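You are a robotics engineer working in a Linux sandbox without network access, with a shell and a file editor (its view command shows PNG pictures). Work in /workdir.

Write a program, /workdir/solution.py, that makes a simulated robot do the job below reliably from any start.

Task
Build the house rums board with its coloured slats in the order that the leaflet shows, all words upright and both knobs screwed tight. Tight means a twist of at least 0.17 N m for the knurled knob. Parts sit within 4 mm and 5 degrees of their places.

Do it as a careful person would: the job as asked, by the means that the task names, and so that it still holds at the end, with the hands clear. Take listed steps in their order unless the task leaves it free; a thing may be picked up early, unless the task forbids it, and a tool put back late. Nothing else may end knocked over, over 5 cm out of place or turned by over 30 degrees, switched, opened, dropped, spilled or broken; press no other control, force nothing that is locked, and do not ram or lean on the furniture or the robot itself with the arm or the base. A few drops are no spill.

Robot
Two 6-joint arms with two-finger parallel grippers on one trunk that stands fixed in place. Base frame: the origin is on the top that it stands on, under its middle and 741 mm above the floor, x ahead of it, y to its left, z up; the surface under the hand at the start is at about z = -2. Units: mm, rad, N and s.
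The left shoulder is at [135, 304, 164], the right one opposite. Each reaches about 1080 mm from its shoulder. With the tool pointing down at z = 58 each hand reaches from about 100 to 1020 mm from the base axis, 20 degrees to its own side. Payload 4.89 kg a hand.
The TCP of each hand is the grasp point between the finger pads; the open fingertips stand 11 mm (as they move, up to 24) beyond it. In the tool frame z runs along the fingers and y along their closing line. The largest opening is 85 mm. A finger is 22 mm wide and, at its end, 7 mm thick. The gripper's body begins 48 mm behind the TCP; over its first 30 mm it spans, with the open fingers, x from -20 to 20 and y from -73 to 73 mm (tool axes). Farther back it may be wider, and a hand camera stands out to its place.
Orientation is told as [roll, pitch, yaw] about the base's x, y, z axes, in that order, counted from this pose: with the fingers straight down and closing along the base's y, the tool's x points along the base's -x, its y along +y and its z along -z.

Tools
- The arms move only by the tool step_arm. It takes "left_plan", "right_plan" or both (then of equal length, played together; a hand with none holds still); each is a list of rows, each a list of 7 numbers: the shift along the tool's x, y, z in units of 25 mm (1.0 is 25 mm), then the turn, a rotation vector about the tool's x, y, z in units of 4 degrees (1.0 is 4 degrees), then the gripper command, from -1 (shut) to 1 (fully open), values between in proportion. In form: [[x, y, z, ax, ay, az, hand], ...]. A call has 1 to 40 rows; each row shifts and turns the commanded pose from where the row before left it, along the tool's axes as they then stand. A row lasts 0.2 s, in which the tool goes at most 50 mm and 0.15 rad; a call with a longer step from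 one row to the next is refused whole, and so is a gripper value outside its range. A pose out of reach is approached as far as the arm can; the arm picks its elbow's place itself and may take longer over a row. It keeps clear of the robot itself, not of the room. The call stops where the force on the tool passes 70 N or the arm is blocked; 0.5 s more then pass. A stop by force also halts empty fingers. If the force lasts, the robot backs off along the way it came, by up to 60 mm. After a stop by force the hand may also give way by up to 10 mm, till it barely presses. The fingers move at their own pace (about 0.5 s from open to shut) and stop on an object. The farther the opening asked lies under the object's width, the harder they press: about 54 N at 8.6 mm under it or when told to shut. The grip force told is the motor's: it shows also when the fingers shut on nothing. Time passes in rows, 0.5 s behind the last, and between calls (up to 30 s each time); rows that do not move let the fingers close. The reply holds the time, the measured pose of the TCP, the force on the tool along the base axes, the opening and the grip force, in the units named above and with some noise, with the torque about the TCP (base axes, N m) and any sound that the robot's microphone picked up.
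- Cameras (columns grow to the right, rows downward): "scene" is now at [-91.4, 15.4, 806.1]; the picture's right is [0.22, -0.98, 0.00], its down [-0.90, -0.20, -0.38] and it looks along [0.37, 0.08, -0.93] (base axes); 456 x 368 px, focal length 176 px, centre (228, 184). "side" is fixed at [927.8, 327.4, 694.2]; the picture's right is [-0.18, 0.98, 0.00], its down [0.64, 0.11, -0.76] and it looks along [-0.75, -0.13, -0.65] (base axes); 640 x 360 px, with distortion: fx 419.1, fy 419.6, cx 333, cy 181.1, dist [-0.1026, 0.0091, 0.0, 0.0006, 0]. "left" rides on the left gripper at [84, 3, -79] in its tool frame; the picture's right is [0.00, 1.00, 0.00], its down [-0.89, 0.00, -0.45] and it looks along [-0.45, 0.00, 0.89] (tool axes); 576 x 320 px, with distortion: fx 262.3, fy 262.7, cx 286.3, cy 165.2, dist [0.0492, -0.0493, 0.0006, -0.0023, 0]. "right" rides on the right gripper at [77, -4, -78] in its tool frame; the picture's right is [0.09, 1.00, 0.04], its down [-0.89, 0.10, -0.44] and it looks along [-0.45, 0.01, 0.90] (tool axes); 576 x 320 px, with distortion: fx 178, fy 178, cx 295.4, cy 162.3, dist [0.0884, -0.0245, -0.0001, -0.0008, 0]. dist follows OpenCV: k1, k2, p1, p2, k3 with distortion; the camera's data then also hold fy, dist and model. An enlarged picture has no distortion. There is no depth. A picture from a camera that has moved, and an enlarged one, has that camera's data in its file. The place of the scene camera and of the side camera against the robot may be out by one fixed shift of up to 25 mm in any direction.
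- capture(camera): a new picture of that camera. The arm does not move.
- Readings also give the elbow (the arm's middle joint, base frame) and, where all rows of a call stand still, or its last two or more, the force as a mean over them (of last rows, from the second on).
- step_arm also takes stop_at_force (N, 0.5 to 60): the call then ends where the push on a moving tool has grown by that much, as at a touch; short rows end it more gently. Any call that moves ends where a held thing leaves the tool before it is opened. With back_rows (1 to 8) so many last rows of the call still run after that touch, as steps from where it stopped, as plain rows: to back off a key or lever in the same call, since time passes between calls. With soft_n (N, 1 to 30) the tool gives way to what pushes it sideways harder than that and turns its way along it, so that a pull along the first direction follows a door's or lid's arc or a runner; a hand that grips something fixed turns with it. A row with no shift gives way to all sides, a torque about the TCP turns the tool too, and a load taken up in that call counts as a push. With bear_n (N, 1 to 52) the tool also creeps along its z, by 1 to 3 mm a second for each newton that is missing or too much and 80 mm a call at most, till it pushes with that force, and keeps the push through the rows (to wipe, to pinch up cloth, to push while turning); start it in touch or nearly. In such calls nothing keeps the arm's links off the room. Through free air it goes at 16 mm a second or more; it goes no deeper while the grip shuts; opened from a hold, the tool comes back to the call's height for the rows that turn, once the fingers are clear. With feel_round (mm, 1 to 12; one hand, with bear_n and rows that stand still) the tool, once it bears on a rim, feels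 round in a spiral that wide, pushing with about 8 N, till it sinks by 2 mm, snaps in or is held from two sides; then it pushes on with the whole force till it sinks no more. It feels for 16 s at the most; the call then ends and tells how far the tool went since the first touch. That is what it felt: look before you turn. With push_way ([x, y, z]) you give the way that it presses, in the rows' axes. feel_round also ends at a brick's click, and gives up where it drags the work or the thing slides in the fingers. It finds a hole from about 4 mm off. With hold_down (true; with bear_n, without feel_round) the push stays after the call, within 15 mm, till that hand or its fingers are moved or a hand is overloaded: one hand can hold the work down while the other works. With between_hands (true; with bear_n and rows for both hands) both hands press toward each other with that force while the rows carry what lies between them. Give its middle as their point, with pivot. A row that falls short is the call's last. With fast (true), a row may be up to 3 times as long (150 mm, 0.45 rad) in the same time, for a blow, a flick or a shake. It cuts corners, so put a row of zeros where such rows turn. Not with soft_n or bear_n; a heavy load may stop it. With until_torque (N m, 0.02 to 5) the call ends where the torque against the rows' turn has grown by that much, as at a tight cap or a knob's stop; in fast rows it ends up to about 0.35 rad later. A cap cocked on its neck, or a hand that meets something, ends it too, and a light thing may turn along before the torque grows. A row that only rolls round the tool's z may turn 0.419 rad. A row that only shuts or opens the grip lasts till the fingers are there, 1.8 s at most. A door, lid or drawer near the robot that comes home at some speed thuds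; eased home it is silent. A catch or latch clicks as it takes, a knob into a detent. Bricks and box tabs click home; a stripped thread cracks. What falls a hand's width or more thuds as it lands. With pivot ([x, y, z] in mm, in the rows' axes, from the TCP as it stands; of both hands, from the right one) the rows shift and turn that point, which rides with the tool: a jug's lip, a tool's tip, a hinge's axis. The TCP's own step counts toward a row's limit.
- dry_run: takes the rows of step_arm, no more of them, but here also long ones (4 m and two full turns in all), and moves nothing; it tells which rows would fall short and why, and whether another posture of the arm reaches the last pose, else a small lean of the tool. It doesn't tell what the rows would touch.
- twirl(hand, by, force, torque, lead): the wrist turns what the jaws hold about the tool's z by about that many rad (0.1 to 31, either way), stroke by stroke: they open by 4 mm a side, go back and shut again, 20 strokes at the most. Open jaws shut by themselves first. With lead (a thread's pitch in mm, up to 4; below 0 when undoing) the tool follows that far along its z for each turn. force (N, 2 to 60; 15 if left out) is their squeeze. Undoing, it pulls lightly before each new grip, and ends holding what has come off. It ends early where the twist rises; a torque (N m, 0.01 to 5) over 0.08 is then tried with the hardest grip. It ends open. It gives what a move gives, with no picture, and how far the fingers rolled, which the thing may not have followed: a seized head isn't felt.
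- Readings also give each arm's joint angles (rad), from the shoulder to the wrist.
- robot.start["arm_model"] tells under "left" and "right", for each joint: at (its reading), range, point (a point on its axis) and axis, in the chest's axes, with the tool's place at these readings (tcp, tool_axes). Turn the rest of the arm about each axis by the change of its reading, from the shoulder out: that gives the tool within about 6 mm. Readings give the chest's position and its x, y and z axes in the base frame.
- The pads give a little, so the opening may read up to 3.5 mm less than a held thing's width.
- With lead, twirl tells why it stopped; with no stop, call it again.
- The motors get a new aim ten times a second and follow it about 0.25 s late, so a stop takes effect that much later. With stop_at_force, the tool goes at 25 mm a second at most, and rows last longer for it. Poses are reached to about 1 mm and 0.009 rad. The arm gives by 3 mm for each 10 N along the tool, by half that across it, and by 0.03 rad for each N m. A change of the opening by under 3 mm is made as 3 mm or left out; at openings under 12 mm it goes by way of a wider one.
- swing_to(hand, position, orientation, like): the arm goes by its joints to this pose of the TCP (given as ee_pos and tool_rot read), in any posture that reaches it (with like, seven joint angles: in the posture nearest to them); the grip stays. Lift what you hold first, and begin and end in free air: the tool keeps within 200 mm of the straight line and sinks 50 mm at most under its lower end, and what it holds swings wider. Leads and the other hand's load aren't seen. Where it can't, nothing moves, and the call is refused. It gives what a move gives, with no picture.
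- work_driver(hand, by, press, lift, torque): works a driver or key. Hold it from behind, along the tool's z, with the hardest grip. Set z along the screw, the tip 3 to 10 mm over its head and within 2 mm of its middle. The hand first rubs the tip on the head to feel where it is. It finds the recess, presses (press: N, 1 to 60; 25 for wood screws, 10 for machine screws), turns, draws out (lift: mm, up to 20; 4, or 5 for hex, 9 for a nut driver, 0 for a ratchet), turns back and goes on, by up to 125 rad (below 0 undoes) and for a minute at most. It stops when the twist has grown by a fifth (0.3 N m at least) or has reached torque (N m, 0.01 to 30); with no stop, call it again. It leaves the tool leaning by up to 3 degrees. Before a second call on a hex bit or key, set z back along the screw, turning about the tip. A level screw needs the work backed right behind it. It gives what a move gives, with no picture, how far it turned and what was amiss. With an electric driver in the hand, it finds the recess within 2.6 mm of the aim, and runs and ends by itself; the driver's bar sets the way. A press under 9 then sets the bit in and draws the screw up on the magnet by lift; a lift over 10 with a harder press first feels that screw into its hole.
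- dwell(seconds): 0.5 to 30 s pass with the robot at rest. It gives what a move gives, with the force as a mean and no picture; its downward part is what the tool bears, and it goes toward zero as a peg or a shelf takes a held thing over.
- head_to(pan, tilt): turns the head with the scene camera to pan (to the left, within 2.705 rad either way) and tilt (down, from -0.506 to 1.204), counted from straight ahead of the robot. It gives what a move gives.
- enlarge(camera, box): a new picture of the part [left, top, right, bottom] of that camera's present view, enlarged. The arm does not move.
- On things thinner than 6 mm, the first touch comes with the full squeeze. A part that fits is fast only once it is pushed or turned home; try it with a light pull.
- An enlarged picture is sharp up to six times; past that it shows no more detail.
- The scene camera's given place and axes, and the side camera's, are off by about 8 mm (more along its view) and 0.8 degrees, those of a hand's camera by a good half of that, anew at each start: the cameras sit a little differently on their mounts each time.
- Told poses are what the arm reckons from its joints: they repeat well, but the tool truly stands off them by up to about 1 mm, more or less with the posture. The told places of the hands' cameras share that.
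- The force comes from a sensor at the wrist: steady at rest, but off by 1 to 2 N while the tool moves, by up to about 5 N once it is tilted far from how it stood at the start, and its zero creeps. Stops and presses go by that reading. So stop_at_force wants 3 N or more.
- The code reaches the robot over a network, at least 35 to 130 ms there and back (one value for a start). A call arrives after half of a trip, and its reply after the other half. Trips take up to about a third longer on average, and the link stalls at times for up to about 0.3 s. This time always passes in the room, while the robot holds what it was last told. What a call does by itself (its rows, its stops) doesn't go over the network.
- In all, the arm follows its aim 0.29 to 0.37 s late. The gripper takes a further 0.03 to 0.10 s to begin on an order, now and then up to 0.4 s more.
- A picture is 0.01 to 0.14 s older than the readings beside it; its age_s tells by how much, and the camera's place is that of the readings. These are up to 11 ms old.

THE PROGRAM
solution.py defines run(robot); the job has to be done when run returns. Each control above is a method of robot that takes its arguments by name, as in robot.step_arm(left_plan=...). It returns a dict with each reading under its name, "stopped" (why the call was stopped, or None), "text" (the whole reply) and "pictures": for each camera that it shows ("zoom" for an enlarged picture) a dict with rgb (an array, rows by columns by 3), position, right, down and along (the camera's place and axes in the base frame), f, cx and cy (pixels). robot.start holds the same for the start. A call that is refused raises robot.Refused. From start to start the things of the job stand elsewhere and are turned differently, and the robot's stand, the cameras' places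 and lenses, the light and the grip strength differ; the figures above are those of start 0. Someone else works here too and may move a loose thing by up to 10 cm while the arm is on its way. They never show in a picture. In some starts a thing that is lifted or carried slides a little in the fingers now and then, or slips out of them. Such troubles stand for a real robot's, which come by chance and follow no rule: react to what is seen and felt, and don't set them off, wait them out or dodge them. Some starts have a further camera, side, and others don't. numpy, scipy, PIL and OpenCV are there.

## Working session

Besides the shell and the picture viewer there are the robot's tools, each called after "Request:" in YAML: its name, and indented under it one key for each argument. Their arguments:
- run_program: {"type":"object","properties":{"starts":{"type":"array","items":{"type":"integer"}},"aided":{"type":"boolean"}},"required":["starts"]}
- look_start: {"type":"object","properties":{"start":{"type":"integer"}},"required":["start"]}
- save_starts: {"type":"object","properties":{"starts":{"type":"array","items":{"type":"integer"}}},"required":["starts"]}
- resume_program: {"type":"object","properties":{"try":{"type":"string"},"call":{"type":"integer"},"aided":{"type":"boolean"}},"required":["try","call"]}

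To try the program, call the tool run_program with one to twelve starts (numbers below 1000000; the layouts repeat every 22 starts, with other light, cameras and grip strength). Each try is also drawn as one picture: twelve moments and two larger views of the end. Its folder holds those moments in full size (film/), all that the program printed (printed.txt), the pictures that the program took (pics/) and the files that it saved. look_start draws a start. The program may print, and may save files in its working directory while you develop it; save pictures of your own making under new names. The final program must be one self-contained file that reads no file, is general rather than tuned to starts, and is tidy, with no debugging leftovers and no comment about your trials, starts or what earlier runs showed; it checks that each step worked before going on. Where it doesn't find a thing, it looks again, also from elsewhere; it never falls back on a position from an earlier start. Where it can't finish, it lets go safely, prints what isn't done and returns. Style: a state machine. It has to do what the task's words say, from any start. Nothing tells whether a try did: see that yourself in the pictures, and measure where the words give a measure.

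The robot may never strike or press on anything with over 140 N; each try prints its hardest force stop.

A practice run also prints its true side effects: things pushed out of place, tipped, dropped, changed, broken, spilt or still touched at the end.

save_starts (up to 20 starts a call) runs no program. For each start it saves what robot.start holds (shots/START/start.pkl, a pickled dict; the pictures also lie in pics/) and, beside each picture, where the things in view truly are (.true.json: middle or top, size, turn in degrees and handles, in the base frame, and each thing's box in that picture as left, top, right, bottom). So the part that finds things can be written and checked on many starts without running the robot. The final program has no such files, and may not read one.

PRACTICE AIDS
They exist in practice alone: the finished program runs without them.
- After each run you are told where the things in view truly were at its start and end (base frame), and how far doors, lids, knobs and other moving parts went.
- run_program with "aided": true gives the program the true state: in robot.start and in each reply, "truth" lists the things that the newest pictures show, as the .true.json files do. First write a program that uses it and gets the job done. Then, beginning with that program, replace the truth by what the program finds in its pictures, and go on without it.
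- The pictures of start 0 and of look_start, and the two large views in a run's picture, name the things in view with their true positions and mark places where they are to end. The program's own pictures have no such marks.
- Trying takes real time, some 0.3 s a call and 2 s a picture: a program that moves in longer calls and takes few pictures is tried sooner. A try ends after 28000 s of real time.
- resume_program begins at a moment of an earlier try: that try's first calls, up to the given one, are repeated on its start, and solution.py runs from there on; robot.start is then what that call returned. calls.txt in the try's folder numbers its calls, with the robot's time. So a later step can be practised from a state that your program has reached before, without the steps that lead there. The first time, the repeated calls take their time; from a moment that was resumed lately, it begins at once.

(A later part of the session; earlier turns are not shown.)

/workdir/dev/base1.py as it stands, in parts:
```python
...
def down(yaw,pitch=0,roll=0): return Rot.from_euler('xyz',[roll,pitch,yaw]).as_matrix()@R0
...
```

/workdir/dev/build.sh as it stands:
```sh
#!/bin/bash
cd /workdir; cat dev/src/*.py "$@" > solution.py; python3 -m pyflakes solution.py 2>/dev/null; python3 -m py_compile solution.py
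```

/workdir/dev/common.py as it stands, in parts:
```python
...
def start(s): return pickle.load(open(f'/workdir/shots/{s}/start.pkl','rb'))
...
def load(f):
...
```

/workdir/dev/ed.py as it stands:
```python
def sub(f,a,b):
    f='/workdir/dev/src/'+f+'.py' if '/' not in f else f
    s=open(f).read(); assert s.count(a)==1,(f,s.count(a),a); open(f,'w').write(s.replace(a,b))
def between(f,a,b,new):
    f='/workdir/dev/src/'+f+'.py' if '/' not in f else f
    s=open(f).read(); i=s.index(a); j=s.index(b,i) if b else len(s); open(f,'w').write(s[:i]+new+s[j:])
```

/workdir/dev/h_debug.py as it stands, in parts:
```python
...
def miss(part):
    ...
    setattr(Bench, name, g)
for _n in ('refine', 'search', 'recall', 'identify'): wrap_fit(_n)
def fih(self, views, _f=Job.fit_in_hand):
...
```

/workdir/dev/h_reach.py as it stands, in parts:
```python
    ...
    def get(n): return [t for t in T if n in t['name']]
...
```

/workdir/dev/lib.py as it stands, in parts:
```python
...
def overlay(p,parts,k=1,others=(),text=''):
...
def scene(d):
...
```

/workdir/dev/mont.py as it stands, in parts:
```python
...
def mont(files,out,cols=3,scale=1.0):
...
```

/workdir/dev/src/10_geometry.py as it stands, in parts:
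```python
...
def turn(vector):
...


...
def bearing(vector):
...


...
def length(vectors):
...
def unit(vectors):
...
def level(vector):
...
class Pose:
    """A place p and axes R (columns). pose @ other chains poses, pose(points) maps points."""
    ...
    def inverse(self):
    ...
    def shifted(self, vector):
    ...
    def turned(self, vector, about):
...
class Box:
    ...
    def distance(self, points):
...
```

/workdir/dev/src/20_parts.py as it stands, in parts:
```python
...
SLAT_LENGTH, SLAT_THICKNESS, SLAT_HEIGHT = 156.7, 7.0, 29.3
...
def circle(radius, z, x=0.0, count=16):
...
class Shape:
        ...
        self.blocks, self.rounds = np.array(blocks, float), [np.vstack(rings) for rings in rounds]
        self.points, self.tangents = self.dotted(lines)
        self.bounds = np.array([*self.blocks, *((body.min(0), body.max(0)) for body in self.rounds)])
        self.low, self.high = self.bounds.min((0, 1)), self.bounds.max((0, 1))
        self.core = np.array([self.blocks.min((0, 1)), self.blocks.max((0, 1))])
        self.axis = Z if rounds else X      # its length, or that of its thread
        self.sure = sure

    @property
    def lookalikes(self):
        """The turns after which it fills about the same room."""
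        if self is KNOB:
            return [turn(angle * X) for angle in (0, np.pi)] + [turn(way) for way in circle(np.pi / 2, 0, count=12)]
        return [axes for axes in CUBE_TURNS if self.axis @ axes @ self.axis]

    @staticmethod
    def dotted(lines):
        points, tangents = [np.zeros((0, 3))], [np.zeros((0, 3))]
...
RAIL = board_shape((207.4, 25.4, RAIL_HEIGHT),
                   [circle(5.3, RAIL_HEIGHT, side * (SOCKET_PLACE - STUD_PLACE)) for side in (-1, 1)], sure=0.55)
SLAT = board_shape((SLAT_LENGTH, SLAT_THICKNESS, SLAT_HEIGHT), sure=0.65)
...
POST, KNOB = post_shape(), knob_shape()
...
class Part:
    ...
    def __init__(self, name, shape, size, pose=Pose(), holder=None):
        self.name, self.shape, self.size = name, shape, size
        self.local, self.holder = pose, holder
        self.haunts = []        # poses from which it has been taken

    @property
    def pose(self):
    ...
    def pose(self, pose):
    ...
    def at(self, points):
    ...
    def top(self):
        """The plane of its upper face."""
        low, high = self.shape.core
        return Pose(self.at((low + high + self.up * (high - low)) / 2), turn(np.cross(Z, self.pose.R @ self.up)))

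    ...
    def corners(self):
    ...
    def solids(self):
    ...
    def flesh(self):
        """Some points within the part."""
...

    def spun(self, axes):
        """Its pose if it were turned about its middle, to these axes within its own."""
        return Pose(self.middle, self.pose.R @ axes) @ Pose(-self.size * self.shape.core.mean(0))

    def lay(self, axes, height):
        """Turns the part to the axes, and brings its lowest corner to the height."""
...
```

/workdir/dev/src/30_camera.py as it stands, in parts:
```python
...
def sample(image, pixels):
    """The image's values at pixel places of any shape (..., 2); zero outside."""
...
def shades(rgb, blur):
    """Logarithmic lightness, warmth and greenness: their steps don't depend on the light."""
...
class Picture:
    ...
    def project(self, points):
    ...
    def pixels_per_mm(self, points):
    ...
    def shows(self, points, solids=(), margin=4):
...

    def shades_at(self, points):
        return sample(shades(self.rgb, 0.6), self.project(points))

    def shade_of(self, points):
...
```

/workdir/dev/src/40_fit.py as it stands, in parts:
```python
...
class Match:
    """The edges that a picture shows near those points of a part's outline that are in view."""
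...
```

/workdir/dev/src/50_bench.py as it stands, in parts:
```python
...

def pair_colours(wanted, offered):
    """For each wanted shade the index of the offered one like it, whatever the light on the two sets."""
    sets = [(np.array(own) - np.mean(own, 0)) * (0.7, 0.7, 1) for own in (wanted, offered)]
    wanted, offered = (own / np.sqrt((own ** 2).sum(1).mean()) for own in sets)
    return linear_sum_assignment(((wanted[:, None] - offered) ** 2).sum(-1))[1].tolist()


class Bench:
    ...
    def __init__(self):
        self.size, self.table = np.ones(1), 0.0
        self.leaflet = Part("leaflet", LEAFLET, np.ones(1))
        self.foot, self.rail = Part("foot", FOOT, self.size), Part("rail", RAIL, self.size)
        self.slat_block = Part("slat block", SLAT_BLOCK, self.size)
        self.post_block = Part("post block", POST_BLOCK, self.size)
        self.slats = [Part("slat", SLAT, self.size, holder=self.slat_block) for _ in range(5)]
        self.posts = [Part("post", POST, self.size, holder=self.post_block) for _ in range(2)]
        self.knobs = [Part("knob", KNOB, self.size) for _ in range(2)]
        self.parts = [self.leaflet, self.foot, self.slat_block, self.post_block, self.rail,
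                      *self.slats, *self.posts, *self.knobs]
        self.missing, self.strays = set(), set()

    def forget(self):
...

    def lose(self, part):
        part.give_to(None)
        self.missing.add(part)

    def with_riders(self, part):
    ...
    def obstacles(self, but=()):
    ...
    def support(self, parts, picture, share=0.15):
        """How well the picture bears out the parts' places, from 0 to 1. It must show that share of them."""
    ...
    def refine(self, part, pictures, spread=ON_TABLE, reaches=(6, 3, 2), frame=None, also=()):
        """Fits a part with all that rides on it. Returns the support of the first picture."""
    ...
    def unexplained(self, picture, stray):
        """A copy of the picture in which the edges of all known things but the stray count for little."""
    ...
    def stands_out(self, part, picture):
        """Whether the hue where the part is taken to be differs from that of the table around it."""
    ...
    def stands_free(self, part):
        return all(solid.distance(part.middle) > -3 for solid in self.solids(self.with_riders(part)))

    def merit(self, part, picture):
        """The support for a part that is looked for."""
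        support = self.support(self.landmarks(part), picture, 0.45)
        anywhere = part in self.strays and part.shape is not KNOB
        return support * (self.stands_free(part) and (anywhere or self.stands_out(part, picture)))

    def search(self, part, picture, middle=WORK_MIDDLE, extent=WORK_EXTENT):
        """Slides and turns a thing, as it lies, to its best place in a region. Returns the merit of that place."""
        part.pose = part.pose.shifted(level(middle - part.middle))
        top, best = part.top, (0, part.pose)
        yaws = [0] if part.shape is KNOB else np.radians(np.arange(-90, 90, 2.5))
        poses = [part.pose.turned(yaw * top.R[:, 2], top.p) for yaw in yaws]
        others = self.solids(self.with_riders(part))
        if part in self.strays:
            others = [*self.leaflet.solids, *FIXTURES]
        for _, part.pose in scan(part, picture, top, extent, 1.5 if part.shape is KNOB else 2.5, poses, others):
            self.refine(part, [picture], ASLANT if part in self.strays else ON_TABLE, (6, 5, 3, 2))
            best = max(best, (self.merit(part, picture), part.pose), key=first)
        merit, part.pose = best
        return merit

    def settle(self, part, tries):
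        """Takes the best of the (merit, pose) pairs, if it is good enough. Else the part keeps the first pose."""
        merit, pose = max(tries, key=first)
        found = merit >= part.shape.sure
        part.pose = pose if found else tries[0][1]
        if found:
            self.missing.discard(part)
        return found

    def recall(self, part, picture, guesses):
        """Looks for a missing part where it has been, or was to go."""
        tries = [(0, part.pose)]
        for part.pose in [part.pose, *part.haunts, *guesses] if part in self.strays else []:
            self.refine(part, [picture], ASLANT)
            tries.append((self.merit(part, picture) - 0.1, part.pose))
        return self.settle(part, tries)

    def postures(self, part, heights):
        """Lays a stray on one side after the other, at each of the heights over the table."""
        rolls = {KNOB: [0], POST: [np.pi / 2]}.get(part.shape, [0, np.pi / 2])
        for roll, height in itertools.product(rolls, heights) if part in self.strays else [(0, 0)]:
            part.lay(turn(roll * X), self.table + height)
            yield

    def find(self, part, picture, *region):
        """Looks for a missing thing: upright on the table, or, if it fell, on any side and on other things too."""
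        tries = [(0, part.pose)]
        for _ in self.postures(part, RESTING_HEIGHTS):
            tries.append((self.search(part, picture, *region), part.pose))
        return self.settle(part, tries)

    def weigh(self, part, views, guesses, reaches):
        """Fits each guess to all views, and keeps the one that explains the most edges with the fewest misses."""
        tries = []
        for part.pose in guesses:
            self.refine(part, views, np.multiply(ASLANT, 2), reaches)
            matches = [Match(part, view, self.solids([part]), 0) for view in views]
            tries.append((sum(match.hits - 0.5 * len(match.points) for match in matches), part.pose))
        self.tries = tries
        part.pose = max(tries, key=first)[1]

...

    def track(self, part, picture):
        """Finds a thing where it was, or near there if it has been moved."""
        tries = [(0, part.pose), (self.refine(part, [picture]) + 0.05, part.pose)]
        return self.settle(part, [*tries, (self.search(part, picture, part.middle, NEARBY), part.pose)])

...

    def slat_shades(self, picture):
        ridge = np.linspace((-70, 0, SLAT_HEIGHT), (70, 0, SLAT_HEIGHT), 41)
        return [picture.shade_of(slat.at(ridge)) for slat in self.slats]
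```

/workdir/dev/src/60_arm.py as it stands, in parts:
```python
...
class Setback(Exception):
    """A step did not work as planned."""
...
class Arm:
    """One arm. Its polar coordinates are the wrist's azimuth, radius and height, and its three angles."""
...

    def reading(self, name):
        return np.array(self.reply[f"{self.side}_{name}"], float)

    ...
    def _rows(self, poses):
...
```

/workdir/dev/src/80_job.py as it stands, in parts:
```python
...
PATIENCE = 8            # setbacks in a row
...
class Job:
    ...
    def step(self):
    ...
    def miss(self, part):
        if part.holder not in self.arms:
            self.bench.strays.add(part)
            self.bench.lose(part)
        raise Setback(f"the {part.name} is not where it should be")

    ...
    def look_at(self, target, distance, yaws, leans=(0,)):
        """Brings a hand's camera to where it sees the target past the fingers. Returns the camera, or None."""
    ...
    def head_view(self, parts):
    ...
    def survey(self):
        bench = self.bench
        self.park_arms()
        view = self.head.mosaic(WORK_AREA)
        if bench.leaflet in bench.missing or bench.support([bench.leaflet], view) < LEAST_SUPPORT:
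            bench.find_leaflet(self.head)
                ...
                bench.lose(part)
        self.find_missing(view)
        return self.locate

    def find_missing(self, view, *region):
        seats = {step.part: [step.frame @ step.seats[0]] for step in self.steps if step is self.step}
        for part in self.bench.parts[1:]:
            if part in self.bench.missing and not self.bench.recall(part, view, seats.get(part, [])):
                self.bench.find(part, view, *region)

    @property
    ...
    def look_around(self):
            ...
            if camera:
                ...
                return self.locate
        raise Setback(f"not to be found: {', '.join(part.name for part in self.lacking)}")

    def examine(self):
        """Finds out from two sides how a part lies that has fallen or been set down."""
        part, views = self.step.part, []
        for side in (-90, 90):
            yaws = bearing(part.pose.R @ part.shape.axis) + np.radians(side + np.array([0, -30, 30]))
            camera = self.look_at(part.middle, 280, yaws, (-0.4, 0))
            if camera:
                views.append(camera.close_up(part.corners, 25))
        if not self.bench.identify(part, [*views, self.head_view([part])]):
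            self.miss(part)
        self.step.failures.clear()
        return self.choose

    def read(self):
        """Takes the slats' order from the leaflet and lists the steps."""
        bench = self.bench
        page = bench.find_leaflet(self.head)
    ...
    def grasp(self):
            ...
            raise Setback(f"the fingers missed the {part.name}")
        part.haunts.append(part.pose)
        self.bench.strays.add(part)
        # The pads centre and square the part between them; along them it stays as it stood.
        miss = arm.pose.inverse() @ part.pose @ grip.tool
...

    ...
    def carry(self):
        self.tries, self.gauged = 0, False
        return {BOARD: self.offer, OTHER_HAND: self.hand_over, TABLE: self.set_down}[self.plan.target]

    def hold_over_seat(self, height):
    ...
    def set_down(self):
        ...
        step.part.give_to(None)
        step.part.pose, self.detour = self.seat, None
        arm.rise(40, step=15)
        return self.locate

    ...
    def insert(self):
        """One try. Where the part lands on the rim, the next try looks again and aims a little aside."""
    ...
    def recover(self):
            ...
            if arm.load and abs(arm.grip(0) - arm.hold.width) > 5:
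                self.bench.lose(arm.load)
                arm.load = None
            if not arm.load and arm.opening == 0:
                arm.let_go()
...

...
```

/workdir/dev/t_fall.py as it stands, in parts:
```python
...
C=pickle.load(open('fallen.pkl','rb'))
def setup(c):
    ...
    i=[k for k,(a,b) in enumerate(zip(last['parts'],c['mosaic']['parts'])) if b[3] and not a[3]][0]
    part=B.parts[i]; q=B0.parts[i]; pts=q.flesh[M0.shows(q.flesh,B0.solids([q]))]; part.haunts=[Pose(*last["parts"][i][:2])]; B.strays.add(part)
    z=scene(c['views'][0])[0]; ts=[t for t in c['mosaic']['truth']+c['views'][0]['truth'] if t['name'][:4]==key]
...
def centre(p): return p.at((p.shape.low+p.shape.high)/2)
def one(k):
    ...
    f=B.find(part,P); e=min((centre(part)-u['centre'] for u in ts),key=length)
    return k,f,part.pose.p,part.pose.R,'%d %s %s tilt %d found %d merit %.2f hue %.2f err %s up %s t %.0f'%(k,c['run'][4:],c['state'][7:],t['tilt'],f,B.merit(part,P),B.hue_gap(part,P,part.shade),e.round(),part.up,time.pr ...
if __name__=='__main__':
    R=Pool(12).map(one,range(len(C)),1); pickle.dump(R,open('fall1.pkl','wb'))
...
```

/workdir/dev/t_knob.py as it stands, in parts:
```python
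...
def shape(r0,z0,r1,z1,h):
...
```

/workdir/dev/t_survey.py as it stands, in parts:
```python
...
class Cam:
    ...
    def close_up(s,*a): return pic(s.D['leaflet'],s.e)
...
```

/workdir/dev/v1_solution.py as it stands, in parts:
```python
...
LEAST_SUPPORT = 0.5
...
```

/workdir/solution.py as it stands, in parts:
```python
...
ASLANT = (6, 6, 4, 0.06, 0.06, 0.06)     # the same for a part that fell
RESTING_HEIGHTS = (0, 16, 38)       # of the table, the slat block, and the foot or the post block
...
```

```bash
cd /workdir/dev && cat > t_word.py <<'E'
from t_fall import *
import os
DOWNS={3,8,15,19,22,27,28,29,30,34,35,36,42,44,49,50,51,54,55,56,59,62,63,66,71}
right, up = np.meshgrid(np.linspace(-56, 56, 161), np.linspace(-12.6, 12.6, 37))
if not os.path.exists('faces.pkl'):
  R={r[0]:r for r in pickle.load(open('id_words.pkl','rb'))}; F=[]
  for k,c in enumerate(C):
    if c['state'][-4:] in('knur','groo') or R[k][5]>8: continue
    P,B,part,t,ts=setup(c)
    V=[scene(v)[0] for v in c['views']]; V=V[1:]+V[:1]; part.pose=Pose(*R[k][3:5]); row=[]
    if k in DOWNS: part.pose=part.spun(turn(np.pi*Y))
    for picture in V:
        high = part.shape.core[1]
        side = np.sign(part.pose.inverse()(picture.pose.p)[1])
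        points = part.at(np.stack([-side * right, np.full(up.shape, side * high[1]), up + high[2] / 2], -1))
        row.append((picture.shades_at(points), picture.shows(points, B.solids([part])), abs(unit(picture.pose.p-part.middle)@part.pose.R[:,1])))
    F.append((k,c['state'][-4:],t['tilt'],row))
  pickle.dump(F,open('faces.pkl','wb'))
F=pickle.load(open('faces.pkl','rb'))
def ink(sh,seen):
    seen = ndimage.binary_erosion(seen,np.ones((1,11)),border_value=1)
    s=abs(ndimage.gaussian_filter(sh[...,0],1,(0,1)))*seen
    s=np.clip(s/np.percentile(s,95),.3,.7)-.3
    return s/s.sum()
for name in('bana','coff','mint','hibi','coco','titl'):
  print(name,end=': ')
  for k,n,t,row in F:
    if n!=name: continue
    o=[]
    for sh,seen,face in row:
        s=ink(sh,seen); u=right-(s*right).sum(); v=up-(s*up).sum()
        o.append([-(s*u*v*v).sum()/6,(s*v**3).sum()] if n!='titl' else [-400*(s*np.sign(right)*(abs(abs(right)-6)<2.5)).sum()])
    print('%d%s'%(k,'e' if t<45 else ''),str(np.array(o).T.round().astype(int).tolist()).replace(' ',''),end=' ')
  print()
prof=np.array([ink(sh,seen).sum(0) for k,n,t,row in F if n=='titl' for sh,seen,face in row if face>.2])
print((prof.mean(0)*1000).round().astype(int)[60:101],right[0,[60,100]])
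E
python3 t_word.py
```

```text
bana: 2 [[33,33,35],[26,26,28]] 19 [[41,34,32],[24,28,28]] 36 [[32,37,27],[24,33,16]] 61e [[27,26,29],[24,27,23]] 66e [[27,27,32],[25,17,28]] 71 [[33,36,20],[24,29,32]] 
coff: 8 [[6,8,6],[-11,-14,-15]] 20e [[5,13,5],[13,-10,5]] 29 [[4,5,5],[-16,-18,-12]] 43 [[7,7,5],[-11,-15,-13]] 67 [[6,6,7],[-14,-10,-11]] 72 [[5,7,7],[-14,-12,-13]] 
mint: 14 [[19,20,19],[21,22,26]] 23 [[15,16,18],[25,27,28]] 27 [[21,22,19],[22,14,25]] 34 [[15,17,17],[22,22,11]] 41 [[15,17,15],[20,26,-4]] 50e [[3,6,8],[13,13,9]] 53 [[22,22,21],[9,13,8]] 59 [[19,18,22],[20,21,9]] 75 [[17,16,19],[27,26,23]] 
hibi: 15e [[18,20,15],[24,26,21]] 22 [[42,39,38],[35,26,30]] 28 [[42,41,38],[34,29,29]] 37e [[20,45,40],[-4,-7,30]] 42 [[37,45,39],[32,33,20]] 49 [[38,42,33],[35,31,11]] 54 [[45,46,42],[18,20,19]] 62 [[43,39,73],[33,24,35]] 74e [[41,35,34],[17,29,34]] 
coco: 21e [[15,9,15],[32,37,31]] 30 [[14,14,17],[32,31,31]] 35e [[16,23,15],[32,30,25]] 55 [[14,14,16],[32,31,33]] 60e [[15,13,18],[31,24,29]] 
titl: 3e [[33,20,2]] 9e [[29,27,14]] 16e [[25,28,14]] 24e [[26,23,18]] 31 [[25,22,20]] 38 [[26,31,18]] 44e [[21,23,17]] 51 [[21,18,29]] 56e [[28,20,18]] 63 [[21,12,22]] 68 [[23,24,25]] 76 [[18,18,26]] 
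[ 5  5  6  6  6  8  9  7  4  4  9 13 14  8  6 12 10  6  2  1  1  2  4  5  4  3  1  0  0  0  0  0  0  1  2  3  9 13 14  9  6] [-14.  14.]
```

```bash
cd /workdir/dev && cat > /tmp/e.py <<'E'
import sys; sys.path.insert(0,'/workdir/dev')
from ed import *
between('50_bench','    def settle','    def track','''    def settle(self, part, tries):
        """Takes the best of the (merit, pose) pairs, if it is good enough. Else the part keeps the first pose."""
        merit, pose = max(tries, key=first)
        found = merit >= (min(0.45 + 0.05 * len(part.decoys), 0.6) if part in self.strays else part.shape.sure)
        part.pose = pose if found else tries[0][1]
        if found:
            self.missing.discard(part)
        return found

    def sweep(self, part, picture, heights, *region):
        """Searches for a stray on each of its sides, and at each height over the table. Yields (merit, pose)."""
        rolls = {KNOB: [0], POST: [np.pi / 2]}.get(part.shape, [0, np.pi / 2])
        for roll, height in itertools.product(rolls, heights):
            part.lay(turn(roll * X), self.table + height)
            yield self.search(part, picture, *region), part.pose

    def recall(self, part, picture):
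        """Tries the places where a stray has been, or was to go. A post can stick aslant in a socket."""
        guesses = [part.pose, *part.haunts]
        if part.shape is POST:
            guesses += [haunt.shifted(15 * Z).turned(tilt, haunt(28 * Z))
                        for haunt in part.haunts for angle in (0.1, 0.2, 0.3) for tilt in circle(angle, 0)]
        for part.pose in guesses:
            self.refine(part, [picture], ASLANT, (10, 6, 3, 2))
            yield self.merit(part, picture), part.pose

    def find(self, part, picture, *region):
        """Looks for a missing thing. Unless it is a stray, it stands upright on the table."""
        tries = [(0, part.pose)]
        if part in self.strays:
            view = self.unexplained(picture, part)
            return self.settle(part, [*tries, *self.recall(part, view), *self.sweep(part, view, RESTING_HEIGHTS, *region)])
        part.lay(np.eye(3), self.table)
        return self.settle(part, [*tries, (self.search(part, picture, *region), part.pose)])

    def weigh(self, part, views, guesses, reaches):
        """Fits each guess to all views, and keeps the one that explains the most edges with the fewest misses."""
        tries = []
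        for part.pose in guesses:
            self.refine(part, views, np.multiply(ASLANT, 2), reaches)
            matches = [Match(part, view, self.solids([part]), 0) for view in views]
            tries.append((sum(match.hits - 0.5 * len(match.points) for match in matches), part.pose))
        part.pose = max(tries, key=first)[1]

    def ground(self, part):
        """A part that seems to lie about level does so, on a surface next to it or as deep as it stood before."""
        tilt = np.cross(part.pose.R @ part.up, Z)
        if length(tilt) < 0.15 and np.ptp(part.corners @ np.cross(Z, tilt)) < 7:
            part.pose = part.pose.turned(tilt, part.middle)
            floors = [box.corners[:, 2].max() for box in self.obstacles([part]) if box.distance(part.flesh).min() < 8]
            shift = min(np.array([*floors, *(haunt.p[2] for haunt in part.haunts)]) - part.corners[:, 2].min(), key=abs)
            part.pose = part.pose.shifted(shift * Z * (abs(shift) < 4))

    def reading(self, part, picture):
        """Over zero where the words on the face toward the camera stand upright, else under it.

        A slat's word begins with a tall capital. The gap between the rail's words is right of the middle.
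        """
        high, toward = part.shape.core[1], unit(picture.pose.p - part.middle) @ part.pose.R[:, 1]
        right, up = np.meshgrid(np.linspace(-56, 56, 161), np.linspace(-12.6, 12.6, 37))
        face = np.sign(toward) * np.dstack([-right, np.full(up.shape, high[1])])
        points = part.at(np.dstack([face, up + high[2] / 2]))
        seen = ndimage.binary_erosion(picture.shows(points, self.solids([part])), np.ones((1, 11)), border_value=1)
        strokes = seen * abs(ndimage.gaussian_filter(picture.shades_at(points)[..., 0], 1, (0, 1)))
        ink = np.clip(strokes / (np.percentile(strokes, 95) + 1e-6) - 0.3, 1e-6, 0.4)
        if part.shape is SLAT:
            right, up = (values - np.average(values, weights=ink) for values in (right, up))
        pattern = -right * (up ** 2 if part.shape is SLAT else abs(abs(right) - 6) < 2.5)
        return np.average(pattern, weights=ink) * abs(toward) * seen.mean() ** 2

    def identify(self, part, pictures):
        """Finds from several pictures just how a stray lies. Returns whether it is there at all."""
        views = [self.unexplained(picture, part) for picture in pictures]
        middle, guesses = part.middle, [part.pose]
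        extent = [length(part.corners[0] - middle) + 35] * 2
        for view in views[:2]:
            guesses.append(max(self.recall(part, view), key=first)[1])
            guesses += [pose for _, pose in self.sweep(part, view, (8, 27, *RESTING_HEIGHTS), middle, extent)]
        self.weigh(part, views, guesses, (10, 7, 4, 2))
        self.weigh(part, views, [part.spun(axes) for axes in part.shape.lookalikes], (5, 3, 2, 1))
        if np.mean(sorted(self.support([part], view) for view in views)[-2:]) < LEAST_SUPPORT:
            part.decoys.append(middle)
            return False
        self.ground(part)
        if part.shape in (SLAT, RAIL) and sum(self.reading(part, view) for view in views) < 0:
            part.pose = part.spun(turn(np.pi * Y))
        return True

''')
sub('50_bench','''        return all(solid.distance(part.middle) > -3 for solid in self.solids(self.with_riders(part)))''','''        return (all(solid.distance(part.middle) > -3 for solid in self.solids(self.with_riders(part)))
                and all(length(level(part.middle - decoy)) > 35 for decoy in part.decoys))''')
sub('20_parts','''        self.haunts = []        # poses from which it has been taken
''','''        self.haunts = []        # poses from which it has been taken, or to which it was to go
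        self.decoys = []        # places where it seemed to be, but wasn't
''')
between('80_job','    def find_missing','    @property\n    def lacking','''    def find_missing(self, view, *region):
        for part in sorted(self.bench.parts[1:], key=self.bench.strays.__contains__):
            if part in self.bench.missing:
                self.bench.find(part, view, *region)

''')
between('80_job','    def examine','    def read','''    def examine(self):
        """Finds out from two sides how a part lies that has fallen or been set down."""
        part, views = self.step.part, []
        for side in (-90, 90, 0, 180):
            yaws = bearing(part.pose.R @ part.shape.axis) + np.radians(side + np.array([0, -30, 30]))
            camera = len(views) < 2 and self.look_at(part.middle, 280, yaws, (-0.4, 0))
            if camera:
                views.append(camera.close_up(part.corners, 25))
        if self.bench.identify(part, [*views, self.head_view([part])]):
            return self.choose
        if len(part.decoys) > PATIENCE:
            self.miss(part)
        self.bench.lose(part)
        return self.survey

''')
sub('80_job','''        raise Setback(f"not to be found''','''        for part in self.lacking:
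            part.decoys.clear()
        raise Setback(f"not to be found''')
sub('80_job','''            self.bench.strays.add(part)
            self.bench.lose(part)
''','''            self.bench.uproot(part)
            self.bench.lose(part)
''')
sub('80_job','''        part.haunts.append(part.pose)
        self.bench.strays.add(part)
''','''        self.bench.uproot(part)
''')
sub('50_bench','''    def lose(self, part):''','''    def uproot(self, part):
        """From now on the part is a stray, which may lie anywhere and on any side."""
        part.haunts.append(part.pose)
        self.strays.add(part)

    def lose(self, part):''')
sub('80_job','''        self.tries, self.gauged = 0, False
''','''        self.tries, self.gauged = 0, False
        self.step.part.haunts.append(self.seat)
''')
sub('80_job','''        step.part.pose, self.detour = self.seat, None
''','''        step.part.pose, self.detour = self.seat, None
        step.failures.clear()
''')
sub('80_job','''                self.bench.lose(arm.load)
''','''                self.bench.lose(arm.load)
                self.step.failures.clear()
''')
sub('/workdir/dev/h_debug.py',"('refine', 'search', 'recall', 'identify')","('refine', 'search', 'find', 'identify')")
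E
python3 /tmp/e.py; cat > t_id.py <<'E'
from t_fall import *
def run_(r):
    known={}; out=[]
    for k,c in enumerate(C):
        if c['run']!=r or sys.argv[1:] and str(k) not in sys.argv[1:]: continue
        P,B,part,t,ts=setup(c); t0=time.process_time()
        for i,(p,R) in known.items():
            if B.parts[i] is not part: B.parts[i].pose=Pose(p,R); B.missing.discard(B.parts[i])
        V=[scene(v)[0] for v in c['views']]; V=V[1:]+V[:1]; n=0
        while True:
            f=B.find(part,P); d=length(P.project(centre(part))-P.project(np.array(t['centre'])))/P.pixels_per_mm(part.middle)
            if not f or d<50 or n>3: break
            part.decoys.append(part.middle); B.missing.add(part); n+=1
        m=B.merit(part,B.unexplained(P,part)); t1=time.process_time()
        s=f and d<50 and B.identify(part,V); e=centre(part)-t['centre']; tilt=np.degrees(np.arccos(np.clip(part.pose.R[2,2],-1,1)))
        good=s and length(e)<3 and abs(tilt-t['tilt'])<4
        if length(e)<8: known[B.parts.index(part)]=(part.pose.p,part.pose.R)
        out.append((k,good and not n,B.parts.index(part),part.pose.p,part.pose.R,length(e),'%s%d %s %d/%.0f found %d m %.2f decoys %d d %.0f id %d e %s %.0f+%.0fs'%('' if good else 'BAD ',k,c['state'][-4:],t['tilt'],tilt,f,m,n,d,s,e.round(1),t1-t0,time.process_time()-t1)))
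    return out
if __name__=='__main__':
    R=sum(Pool(2).map(run_,sorted({c['run'] for c in C}),1),[]); pickle.dump(R,open('id.pkl','wb'))
    for r in R:
        if not r[1]: print(r[-1].replace('  ',' '))
    print(sum(r[1] for r in R),len(R))
E
time python3 t_id.py
```

```text
BAD 13 groo 101/79 found 1 m 0.81 decoys 0 d 35 id 1 e [ 31.8 -25.3 -15.6] 6+7s
14 mint 90/90 found 1 m 0.75 decoys 1 d 1 id 1 e [-0.3 0.1 1. ] 15+6s
15 hibi 0/0 found 1 m 0.57 decoys 1 d 2 id 1 e [-0.1 -0.3 1.2] 15+6s
BAD 18 knur 180/11 found 0 m 0.00 decoys 1 d 134 id 0 e [ 87. -110.3  -2.9] 2+0s
BAD 22 hibi 85/91 found 1 m 0.73 decoys 0 d 1 id 1 e [ 0.4 -0.3 0.2] 8+6s
BAD 34 mint 90/1 found 1 m 0.64 decoys 4 d 547 id 0 e [-370. -486.  13.3] 38+0s
BAD 35 coco 0/90 found 1 m 0.61 decoys 4 d 57 id 0 e [61.9 4.5 -1.2] 39+0s
BAD 36 bana 94/88 found 1 m 0.82 decoys 0 d 1 id 1 e [ 0.5 0.3 -0.4] 8+6s
BAD 37 hibi 0/3 found 0 m 0.00 decoys 4 d 496 id 0 e [-459.5 280.2 -19.2] 41+0s
BAD 40 knur 180/7 found 0 m 0.00 decoys 2 d 133 id 0 e [-133.7 -86.9  40.1] 3+0s
BAD 47 groo 104/103 found 1 m 0.65 decoys 0 d 1 id 1 e [ 1.3 -1.2 -4.9] 6+7s
BAD 48 groo 102/102 found 1 m 0.50 decoys 0 d 40 id 1 e [-1.1 0.4 3.1] 5+7s
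BAD 49 hibi 90/84 found 1 m 0.69 decoys 0 d 3 id 1 e [-0.3 0.5 0.4] 8+6s
BAD 53 mint 90/3 found 0 m 0.00 decoys 1 d 703 id 0 e [-468.2 -656.9  12.6] 15+0s
BAD 55 coco 90/78 found 1 m 0.56 decoys 0 d 2 id 1 e [ 76.4 -11.7 -0.5] 7+6s
BAD 70 knur 180/20 found 0 m 0.00 decoys 0 d 80 id 0 e [-60.3 86.4 282.7] 1+0s
72 coff 88/89 found 1 m 0.62 decoys 1 d 3 id 1 e [ 0.1 1.4 -1. ] 15+6s
BAD 73 coco 4/153 found 1 m 0.64 decoys 0 d 41 id 1 e [ 84.5 -14.7 -7.3] 8+3s
75 mint 90/90 found 1 m 0.59 decoys 1 d 3 id 1 e [0. 1. 0.4] 15+6s
77 knur 90/90 found 1 m 0.52 decoys 1 d 5 id 1 e [-0.5 0.2 0.4] 2+4s
59 79
real	9m22.026s
user	16m50.841s
sys	0m1.406s
```

```bash
cd /workdir/dev && cat > t_v.py <<'E'
from t_fall import *
R={r[0]:r for r in pickle.load(open('id_words.pkl','rb'))}
ims=[]
for k in map(int,sys.argv[1:]):
    c=C[k]; P,B,part,t,ts=setup(c)
    for j in range(k):
        if C[j]['run']==c['run'] and R[j][5]<8: q=B.parts[R[j][2]]; q.pose=Pose(*R[j][3:5]); B.missing.discard(q)
    part.pose=Pose(*R[k][3:5]); v=B.unexplained(P,part)
    im=overlay(v,[part],3,B.known()); im=cv2.getRectSubPix(im,(380,340),tuple(map(float,3*v.project(np.array(t['centre']))))); cv2.putText(im,'%d %.2f %.2f %.2f'%(k,B.support([part],P),B.support([part],v),B.merit(part,v)),(3,12),0,.45,(0,255,255)); ims.append(im)
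mont(ims,'m.png',4,1)
E
python3 t_v.py 13 18 40 70 34 53 55 35
```

```text
(no output)
```

View /workdir/dev/m.png

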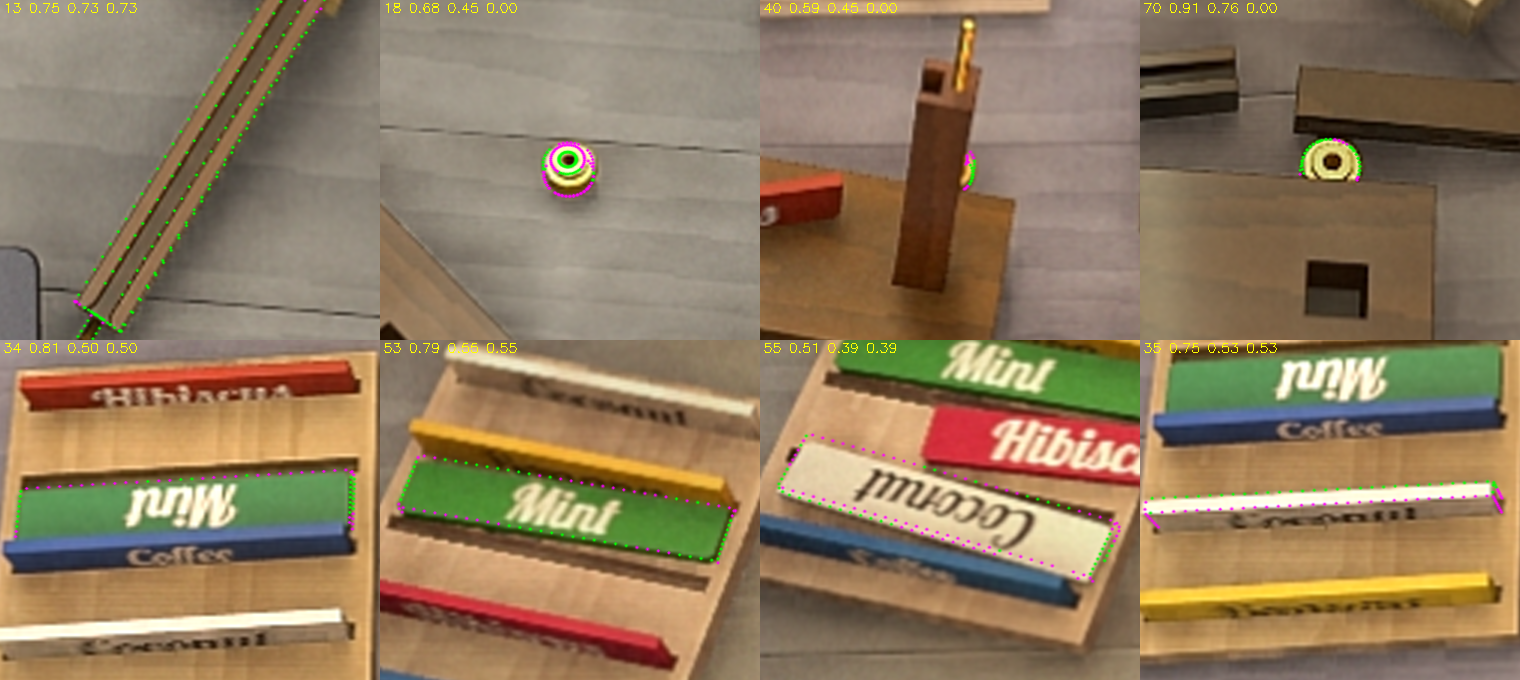

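```bash
cd /workdir/dev && cat > /tmp/e.py <<'E'
import sys; sys.path.insert(0,'/workdir/dev')
from ed import *
sub('20_parts','''        self.decoys = []        # places where it seemed to be, but wasn't
''','''        self.decoys = []        # places where it seemed to be, but wasn't
        self.tint = np.zeros(3)
''')
sub('20_parts','''    def spun(self''','''    @property
    def ridge(self):
        """Some points along the middle of its top."""
        return self.at(np.linspace((-0.9, 0, 1), (0.9, 0, 1), 41) * self.shape.core[1])

    def spun(self''')
between('50_bench','    def slat_shades',None,'''    def slat_shades(self, picture):
        return [picture.shade_of(slat.ridge) for slat in self.slats]

    def note_tints(self, picture):
        tints = picture.tints
        for part in self.known(self.strays):
            part.tint = np.median(sample(tints, picture.project(part.ridge)), 0)

''')
sub('30_camera','''    def shades_at(self''','''    @property
    def tints(self):
        """The shades against that of the table, which fills most of a wide view. Lightness counts half."""
        image = shades(self.rgb, 0.8)
        return (image - np.median(image, (0, 1))) * np.float32([0.5, 1, 1])

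    def shades_at(self''')
sub('50_bench','''        anywhere = part in self.strays and part.shape is not KNOB
        return support * (self.stands_free(part) and (anywhere or self.stands_out(part, picture)))''','''        return support * (self.stands_free(part) and (part in self.strays or self.stands_out(part, picture)))''')
sub('50_bench','''        """Looks for a missing thing. Unless it is a stray, it stands upright on the table."""
        tries = [(0, part.pose)]
        if part in self.strays:
            view = self.unexplained(picture, part)
''','''        """Looks for a missing thing in a wide view. Unless it is a stray, it stands upright on the table."""
        tries = [(0, part.pose)]
        if part in self.strays:
            view = self.unexplained(picture, part)
            alike = ndimage.binary_opening(length(view.tints - part.tint) < 0.4 * length(part.tint), np.ones((2, 2)))
            view.weights = np.maximum(0.7 * view.weights, ndimage.binary_dilation(alike, iterations=4))
''')
sub('50_bench','''        self.weigh(part, views, [part.spun(axes) for axes in part.shape.lookalikes], (5, 3, 2, 1))
''','''        for reaches in (10, 6, 3), (5, 3, 2, 1):
            unrolled = turn(part.tilt @ part.pose.R * part.shape.axis)
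            self.weigh(part, views, [part.pose, *(part.spun(unrolled @ axes) for axes in part.shape.lookalikes)], reaches)
''')
sub('50_bench','''        tilt = np.cross(part.pose.R @ part.up, Z)
        if length(tilt) < 0.15 and np.ptp(part.corners @ np.cross(Z, tilt)) < 7:
            part.pose = part.pose.turned(tilt, part.middle)''','''        if length(part.tilt) < 0.15 and np.ptp(part.corners @ np.cross(Z, part.tilt)) < 7:
            part.pose = part.pose.turned(part.tilt, part.middle)''')
sub('20_parts','''    @property
    def top(self):''','''    @property
    def tilt(self):
        """The turn that would make its upper face level."""
        return np.cross(self.pose.R @ self.up, Z)

    @property
    def top(self):''')
sub('20_parts','turn(np.cross(Z, self.pose.R @ self.up)))','turn(-self.tilt))')
sub('/workdir/dev/t_fall.py','pts=q.flesh[M0.shows(q.flesh,B0.solids([q]))];','B0.note_tints(M0); part.tint=q.tint;')
E
python3 /tmp/e.py; cat > t_v.py <<'E'
from t_fall import *
ims=[]
for k in map(int,sys.argv[1:]):
    c=C[k]; P,B,part,t,ts=setup(c)
    alike = ndimage.binary_opening(length(P.tints - part.tint) < 0.4 * length(part.tint), np.ones((2, 2)))
    im=P.rgb[:,:,::-1].copy(); im[alike]=(255,0,255); im=cv2.resize(im,(400,320),interpolation=cv2.INTER_AREA); cv2.putText(im,'%d %s %s'%(k,c['state'][-4:],part.tint),(3,12),0,.45,(0,255,255)); ims.append(im)
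mont(ims,'m.png',4,1)
E
python3 t_v.py 2 13 18 21 30 35 55 73 38 63 64 71
```

```text
(no output)
```

View /workdir/dev/m.png

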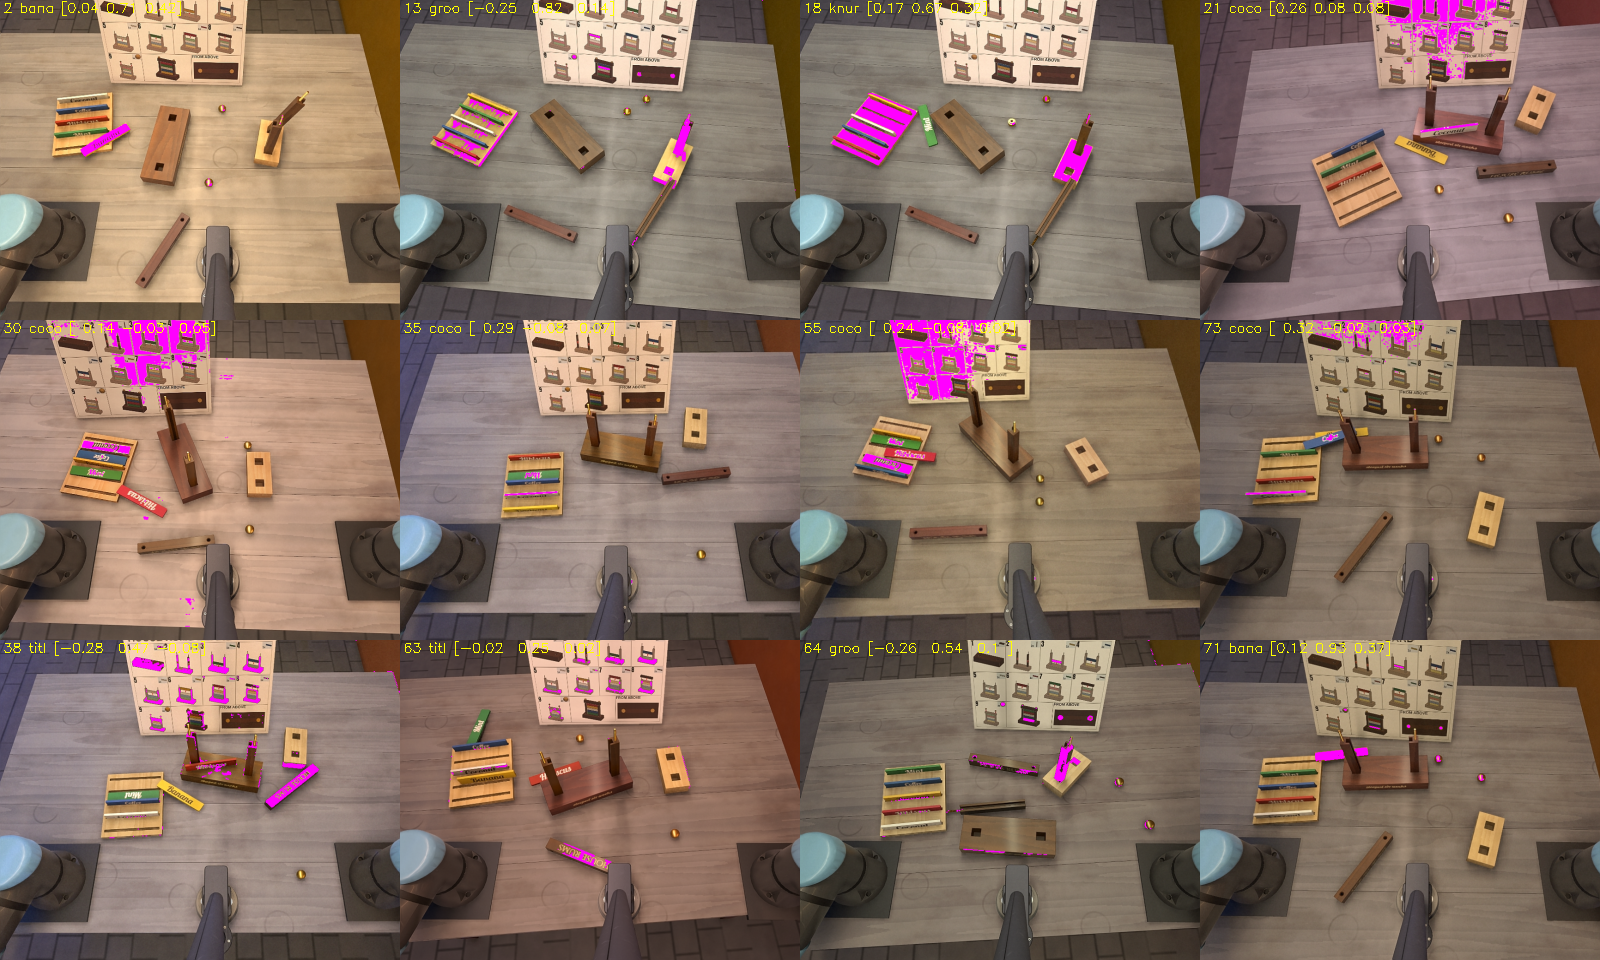

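```bash
cd /workdir/dev && cat > /tmp/e.py <<'E'
import sys; sys.path.insert(0,'/workdir/dev')
from ed import *
between('50_bench','    def find(self','    def weigh','''    def find(self, part, picture, *region):
        """Looks for a missing thing in a wide view. Unless it is a stray, it stands upright on the table."""
        before = (0, part.pose)
        if part not in self.strays:
            part.lay(np.eye(3), self.table)
            return self.settle(part, [before, (self.search(part, picture, *region), part.pose)])
        view = self.unexplained(picture, part)
        if part in self.tints:      # no other thing has its colour
            alike = length(view.tints - self.tints[part]) < 0.4 * length(self.tints[part])
            alike = ndimage.binary_dilation(ndimage.binary_opening(alike, np.ones((2, 2))), iterations=4)
            view.weights = np.maximum(0.7 * view.weights, alike)
        return self.settle(part, [before, *self.recall(part, view), *self.sweep(part, view, RESTING_HEIGHTS, *region)])

''')
between('50_bench','    def slat_shades',None,'''    def slat_shades(self, picture):
        return [picture.shade_of(slat.at(SLAT_RIDGE)) for slat in self.slats]

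    def note_tints(self, picture):
        for slat in set(self.slats) & set(self.known(self.strays)):
            self.tints[slat] = np.median(sample(picture.tints, picture.project(slat.at(SLAT_RIDGE))), 0)

''')
sub('50_bench','\n\ndef pair_colours','''SLAT_RIDGE = np.linspace((-70, 0, SLAT_HEIGHT), (70, 0, SLAT_HEIGHT), 41)


def pair_colours''')
sub('50_bench','''        self.missing, self.strays = set(), set()
''','''        self.missing, self.strays, self.tints = set(), set(), {}
''')
sub('20_parts','''        self.tint = np.zeros(3)
''','')
between('20_parts','    @property\n    def ridge','    def spun','')
sub('50_bench','''        others = self.solids(self.with_riders(part))
        if part in self.strays:
            others = [*self.leaflet.solids, *FIXTURES]
''','''        others = self.solids(self.with_riders(part))
        if part in self.strays:     # it may lie on the low things
            others = [*FIXTURES, *self.solids([part, self.foot, self.post_block, *self.with_riders(self.slat_block)])]
''')
sub('80_job','''        self.find_missing(view)
''','''        self.find_missing(view)
        bench.note_tints(view)
''')
sub('/workdir/dev/t_fall.py','part.tint=q.tint;','B.tints={a:B0.tints[b] for a,b in zip(B.slats,B0.slats)};')
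E
python3 /tmp/e.py; timeout 570 python3 t_id.py > id.txt 2>&1 & 
cd /workdir; cat > dev/h_drop.py <<'E'

# forced drops: the fingers open by themselves during a carry
import random
DROPS = {}
def _step(self, poses, _f=Arm._step, **options):
    step = JOB.__dict__.get('steps') and JOB.step
    if self.load and self.opening == 0 and step and step.name in DROPS and len(poses) > 1:
        DROPS[step.name] -= len(poses)
        if DROPS[step.name] <= 0:
            i = max(1, len(poses) + DROPS.pop(step.name)); rows = self._rows(poses[:i] + [poses[i - 1]] * 2)
            for r in rows[i - 1:]: r[6] = 2 * max(13, self.width + 4) / 85 - 1
            self.parked = False; self.reply = SPY.step_arm(**{self.side + '_plan': rows}); print('FORCED', step.name, end='; ')
            return 'forced drop'
    return _f(self, poses, **options)
Arm._step = _step
def run(robot, _f=run):
    rnd = random.Random(int(robot.start['left_ee_pos'][0] * 10 + robot.start['pictures']['scene']['f'] * 100))
    for name in [rnd.choice(['slat 1', 'slat 2', 'slat 3', 'slat 4', 'slat 5']), rnd.choice(['post 1', 'post 2', 'rail', 'rail']), rnd.choice(['knob 1', 'knob 2'])]:
        DROPS[name] = rnd.randrange(6, 24)
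    _f(robot)
E
sleep 560; cat dev/id.txt
```

```text
BAD 18 knur 180/11 found 0 m 0.00 decoys 1 d 134 id 0 e [ 87. -110.3  -2.9] 2+0s
BAD 22 hibi 85/91 found 1 m 0.73 decoys 0 d 1 id 1 e [ 0.4 -0.3 0.2] 8+6s
BAD 36 bana 94/88 found 1 m 0.82 decoys 0 d 1 id 1 e [ 0.5 0.3 -0.4] 7+6s
BAD 40 knur 180/3 found 0 m 0.00 decoys 1 d 712 id 0 e [-415.1 640.6  20.1] 2+0s
BAD 47 groo 104/103 found 1 m 0.65 decoys 0 d 1 id 1 e [ 0.7 -0.5 -4.1] 5+7s
BAD 48 groo 102/102 found 1 m 0.50 decoys 0 d 40 id 1 e [-1.2 0.3 3.1] 5+7s
BAD 49 hibi 90/83 found 1 m 0.70 decoys 0 d 3 id 1 e [-0.3 0.5 0.3] 8+7s
BAD 73 coco 4/151 found 1 m 0.63 decoys 0 d 3 id 1 e [ 84.4 -17.6 -6.5] 8+3s
71 79
```

```bash
cd /workdir && bash dev/build.sh dev/h_debug.py dev/h_drop.py
```

```text
(no output)
```

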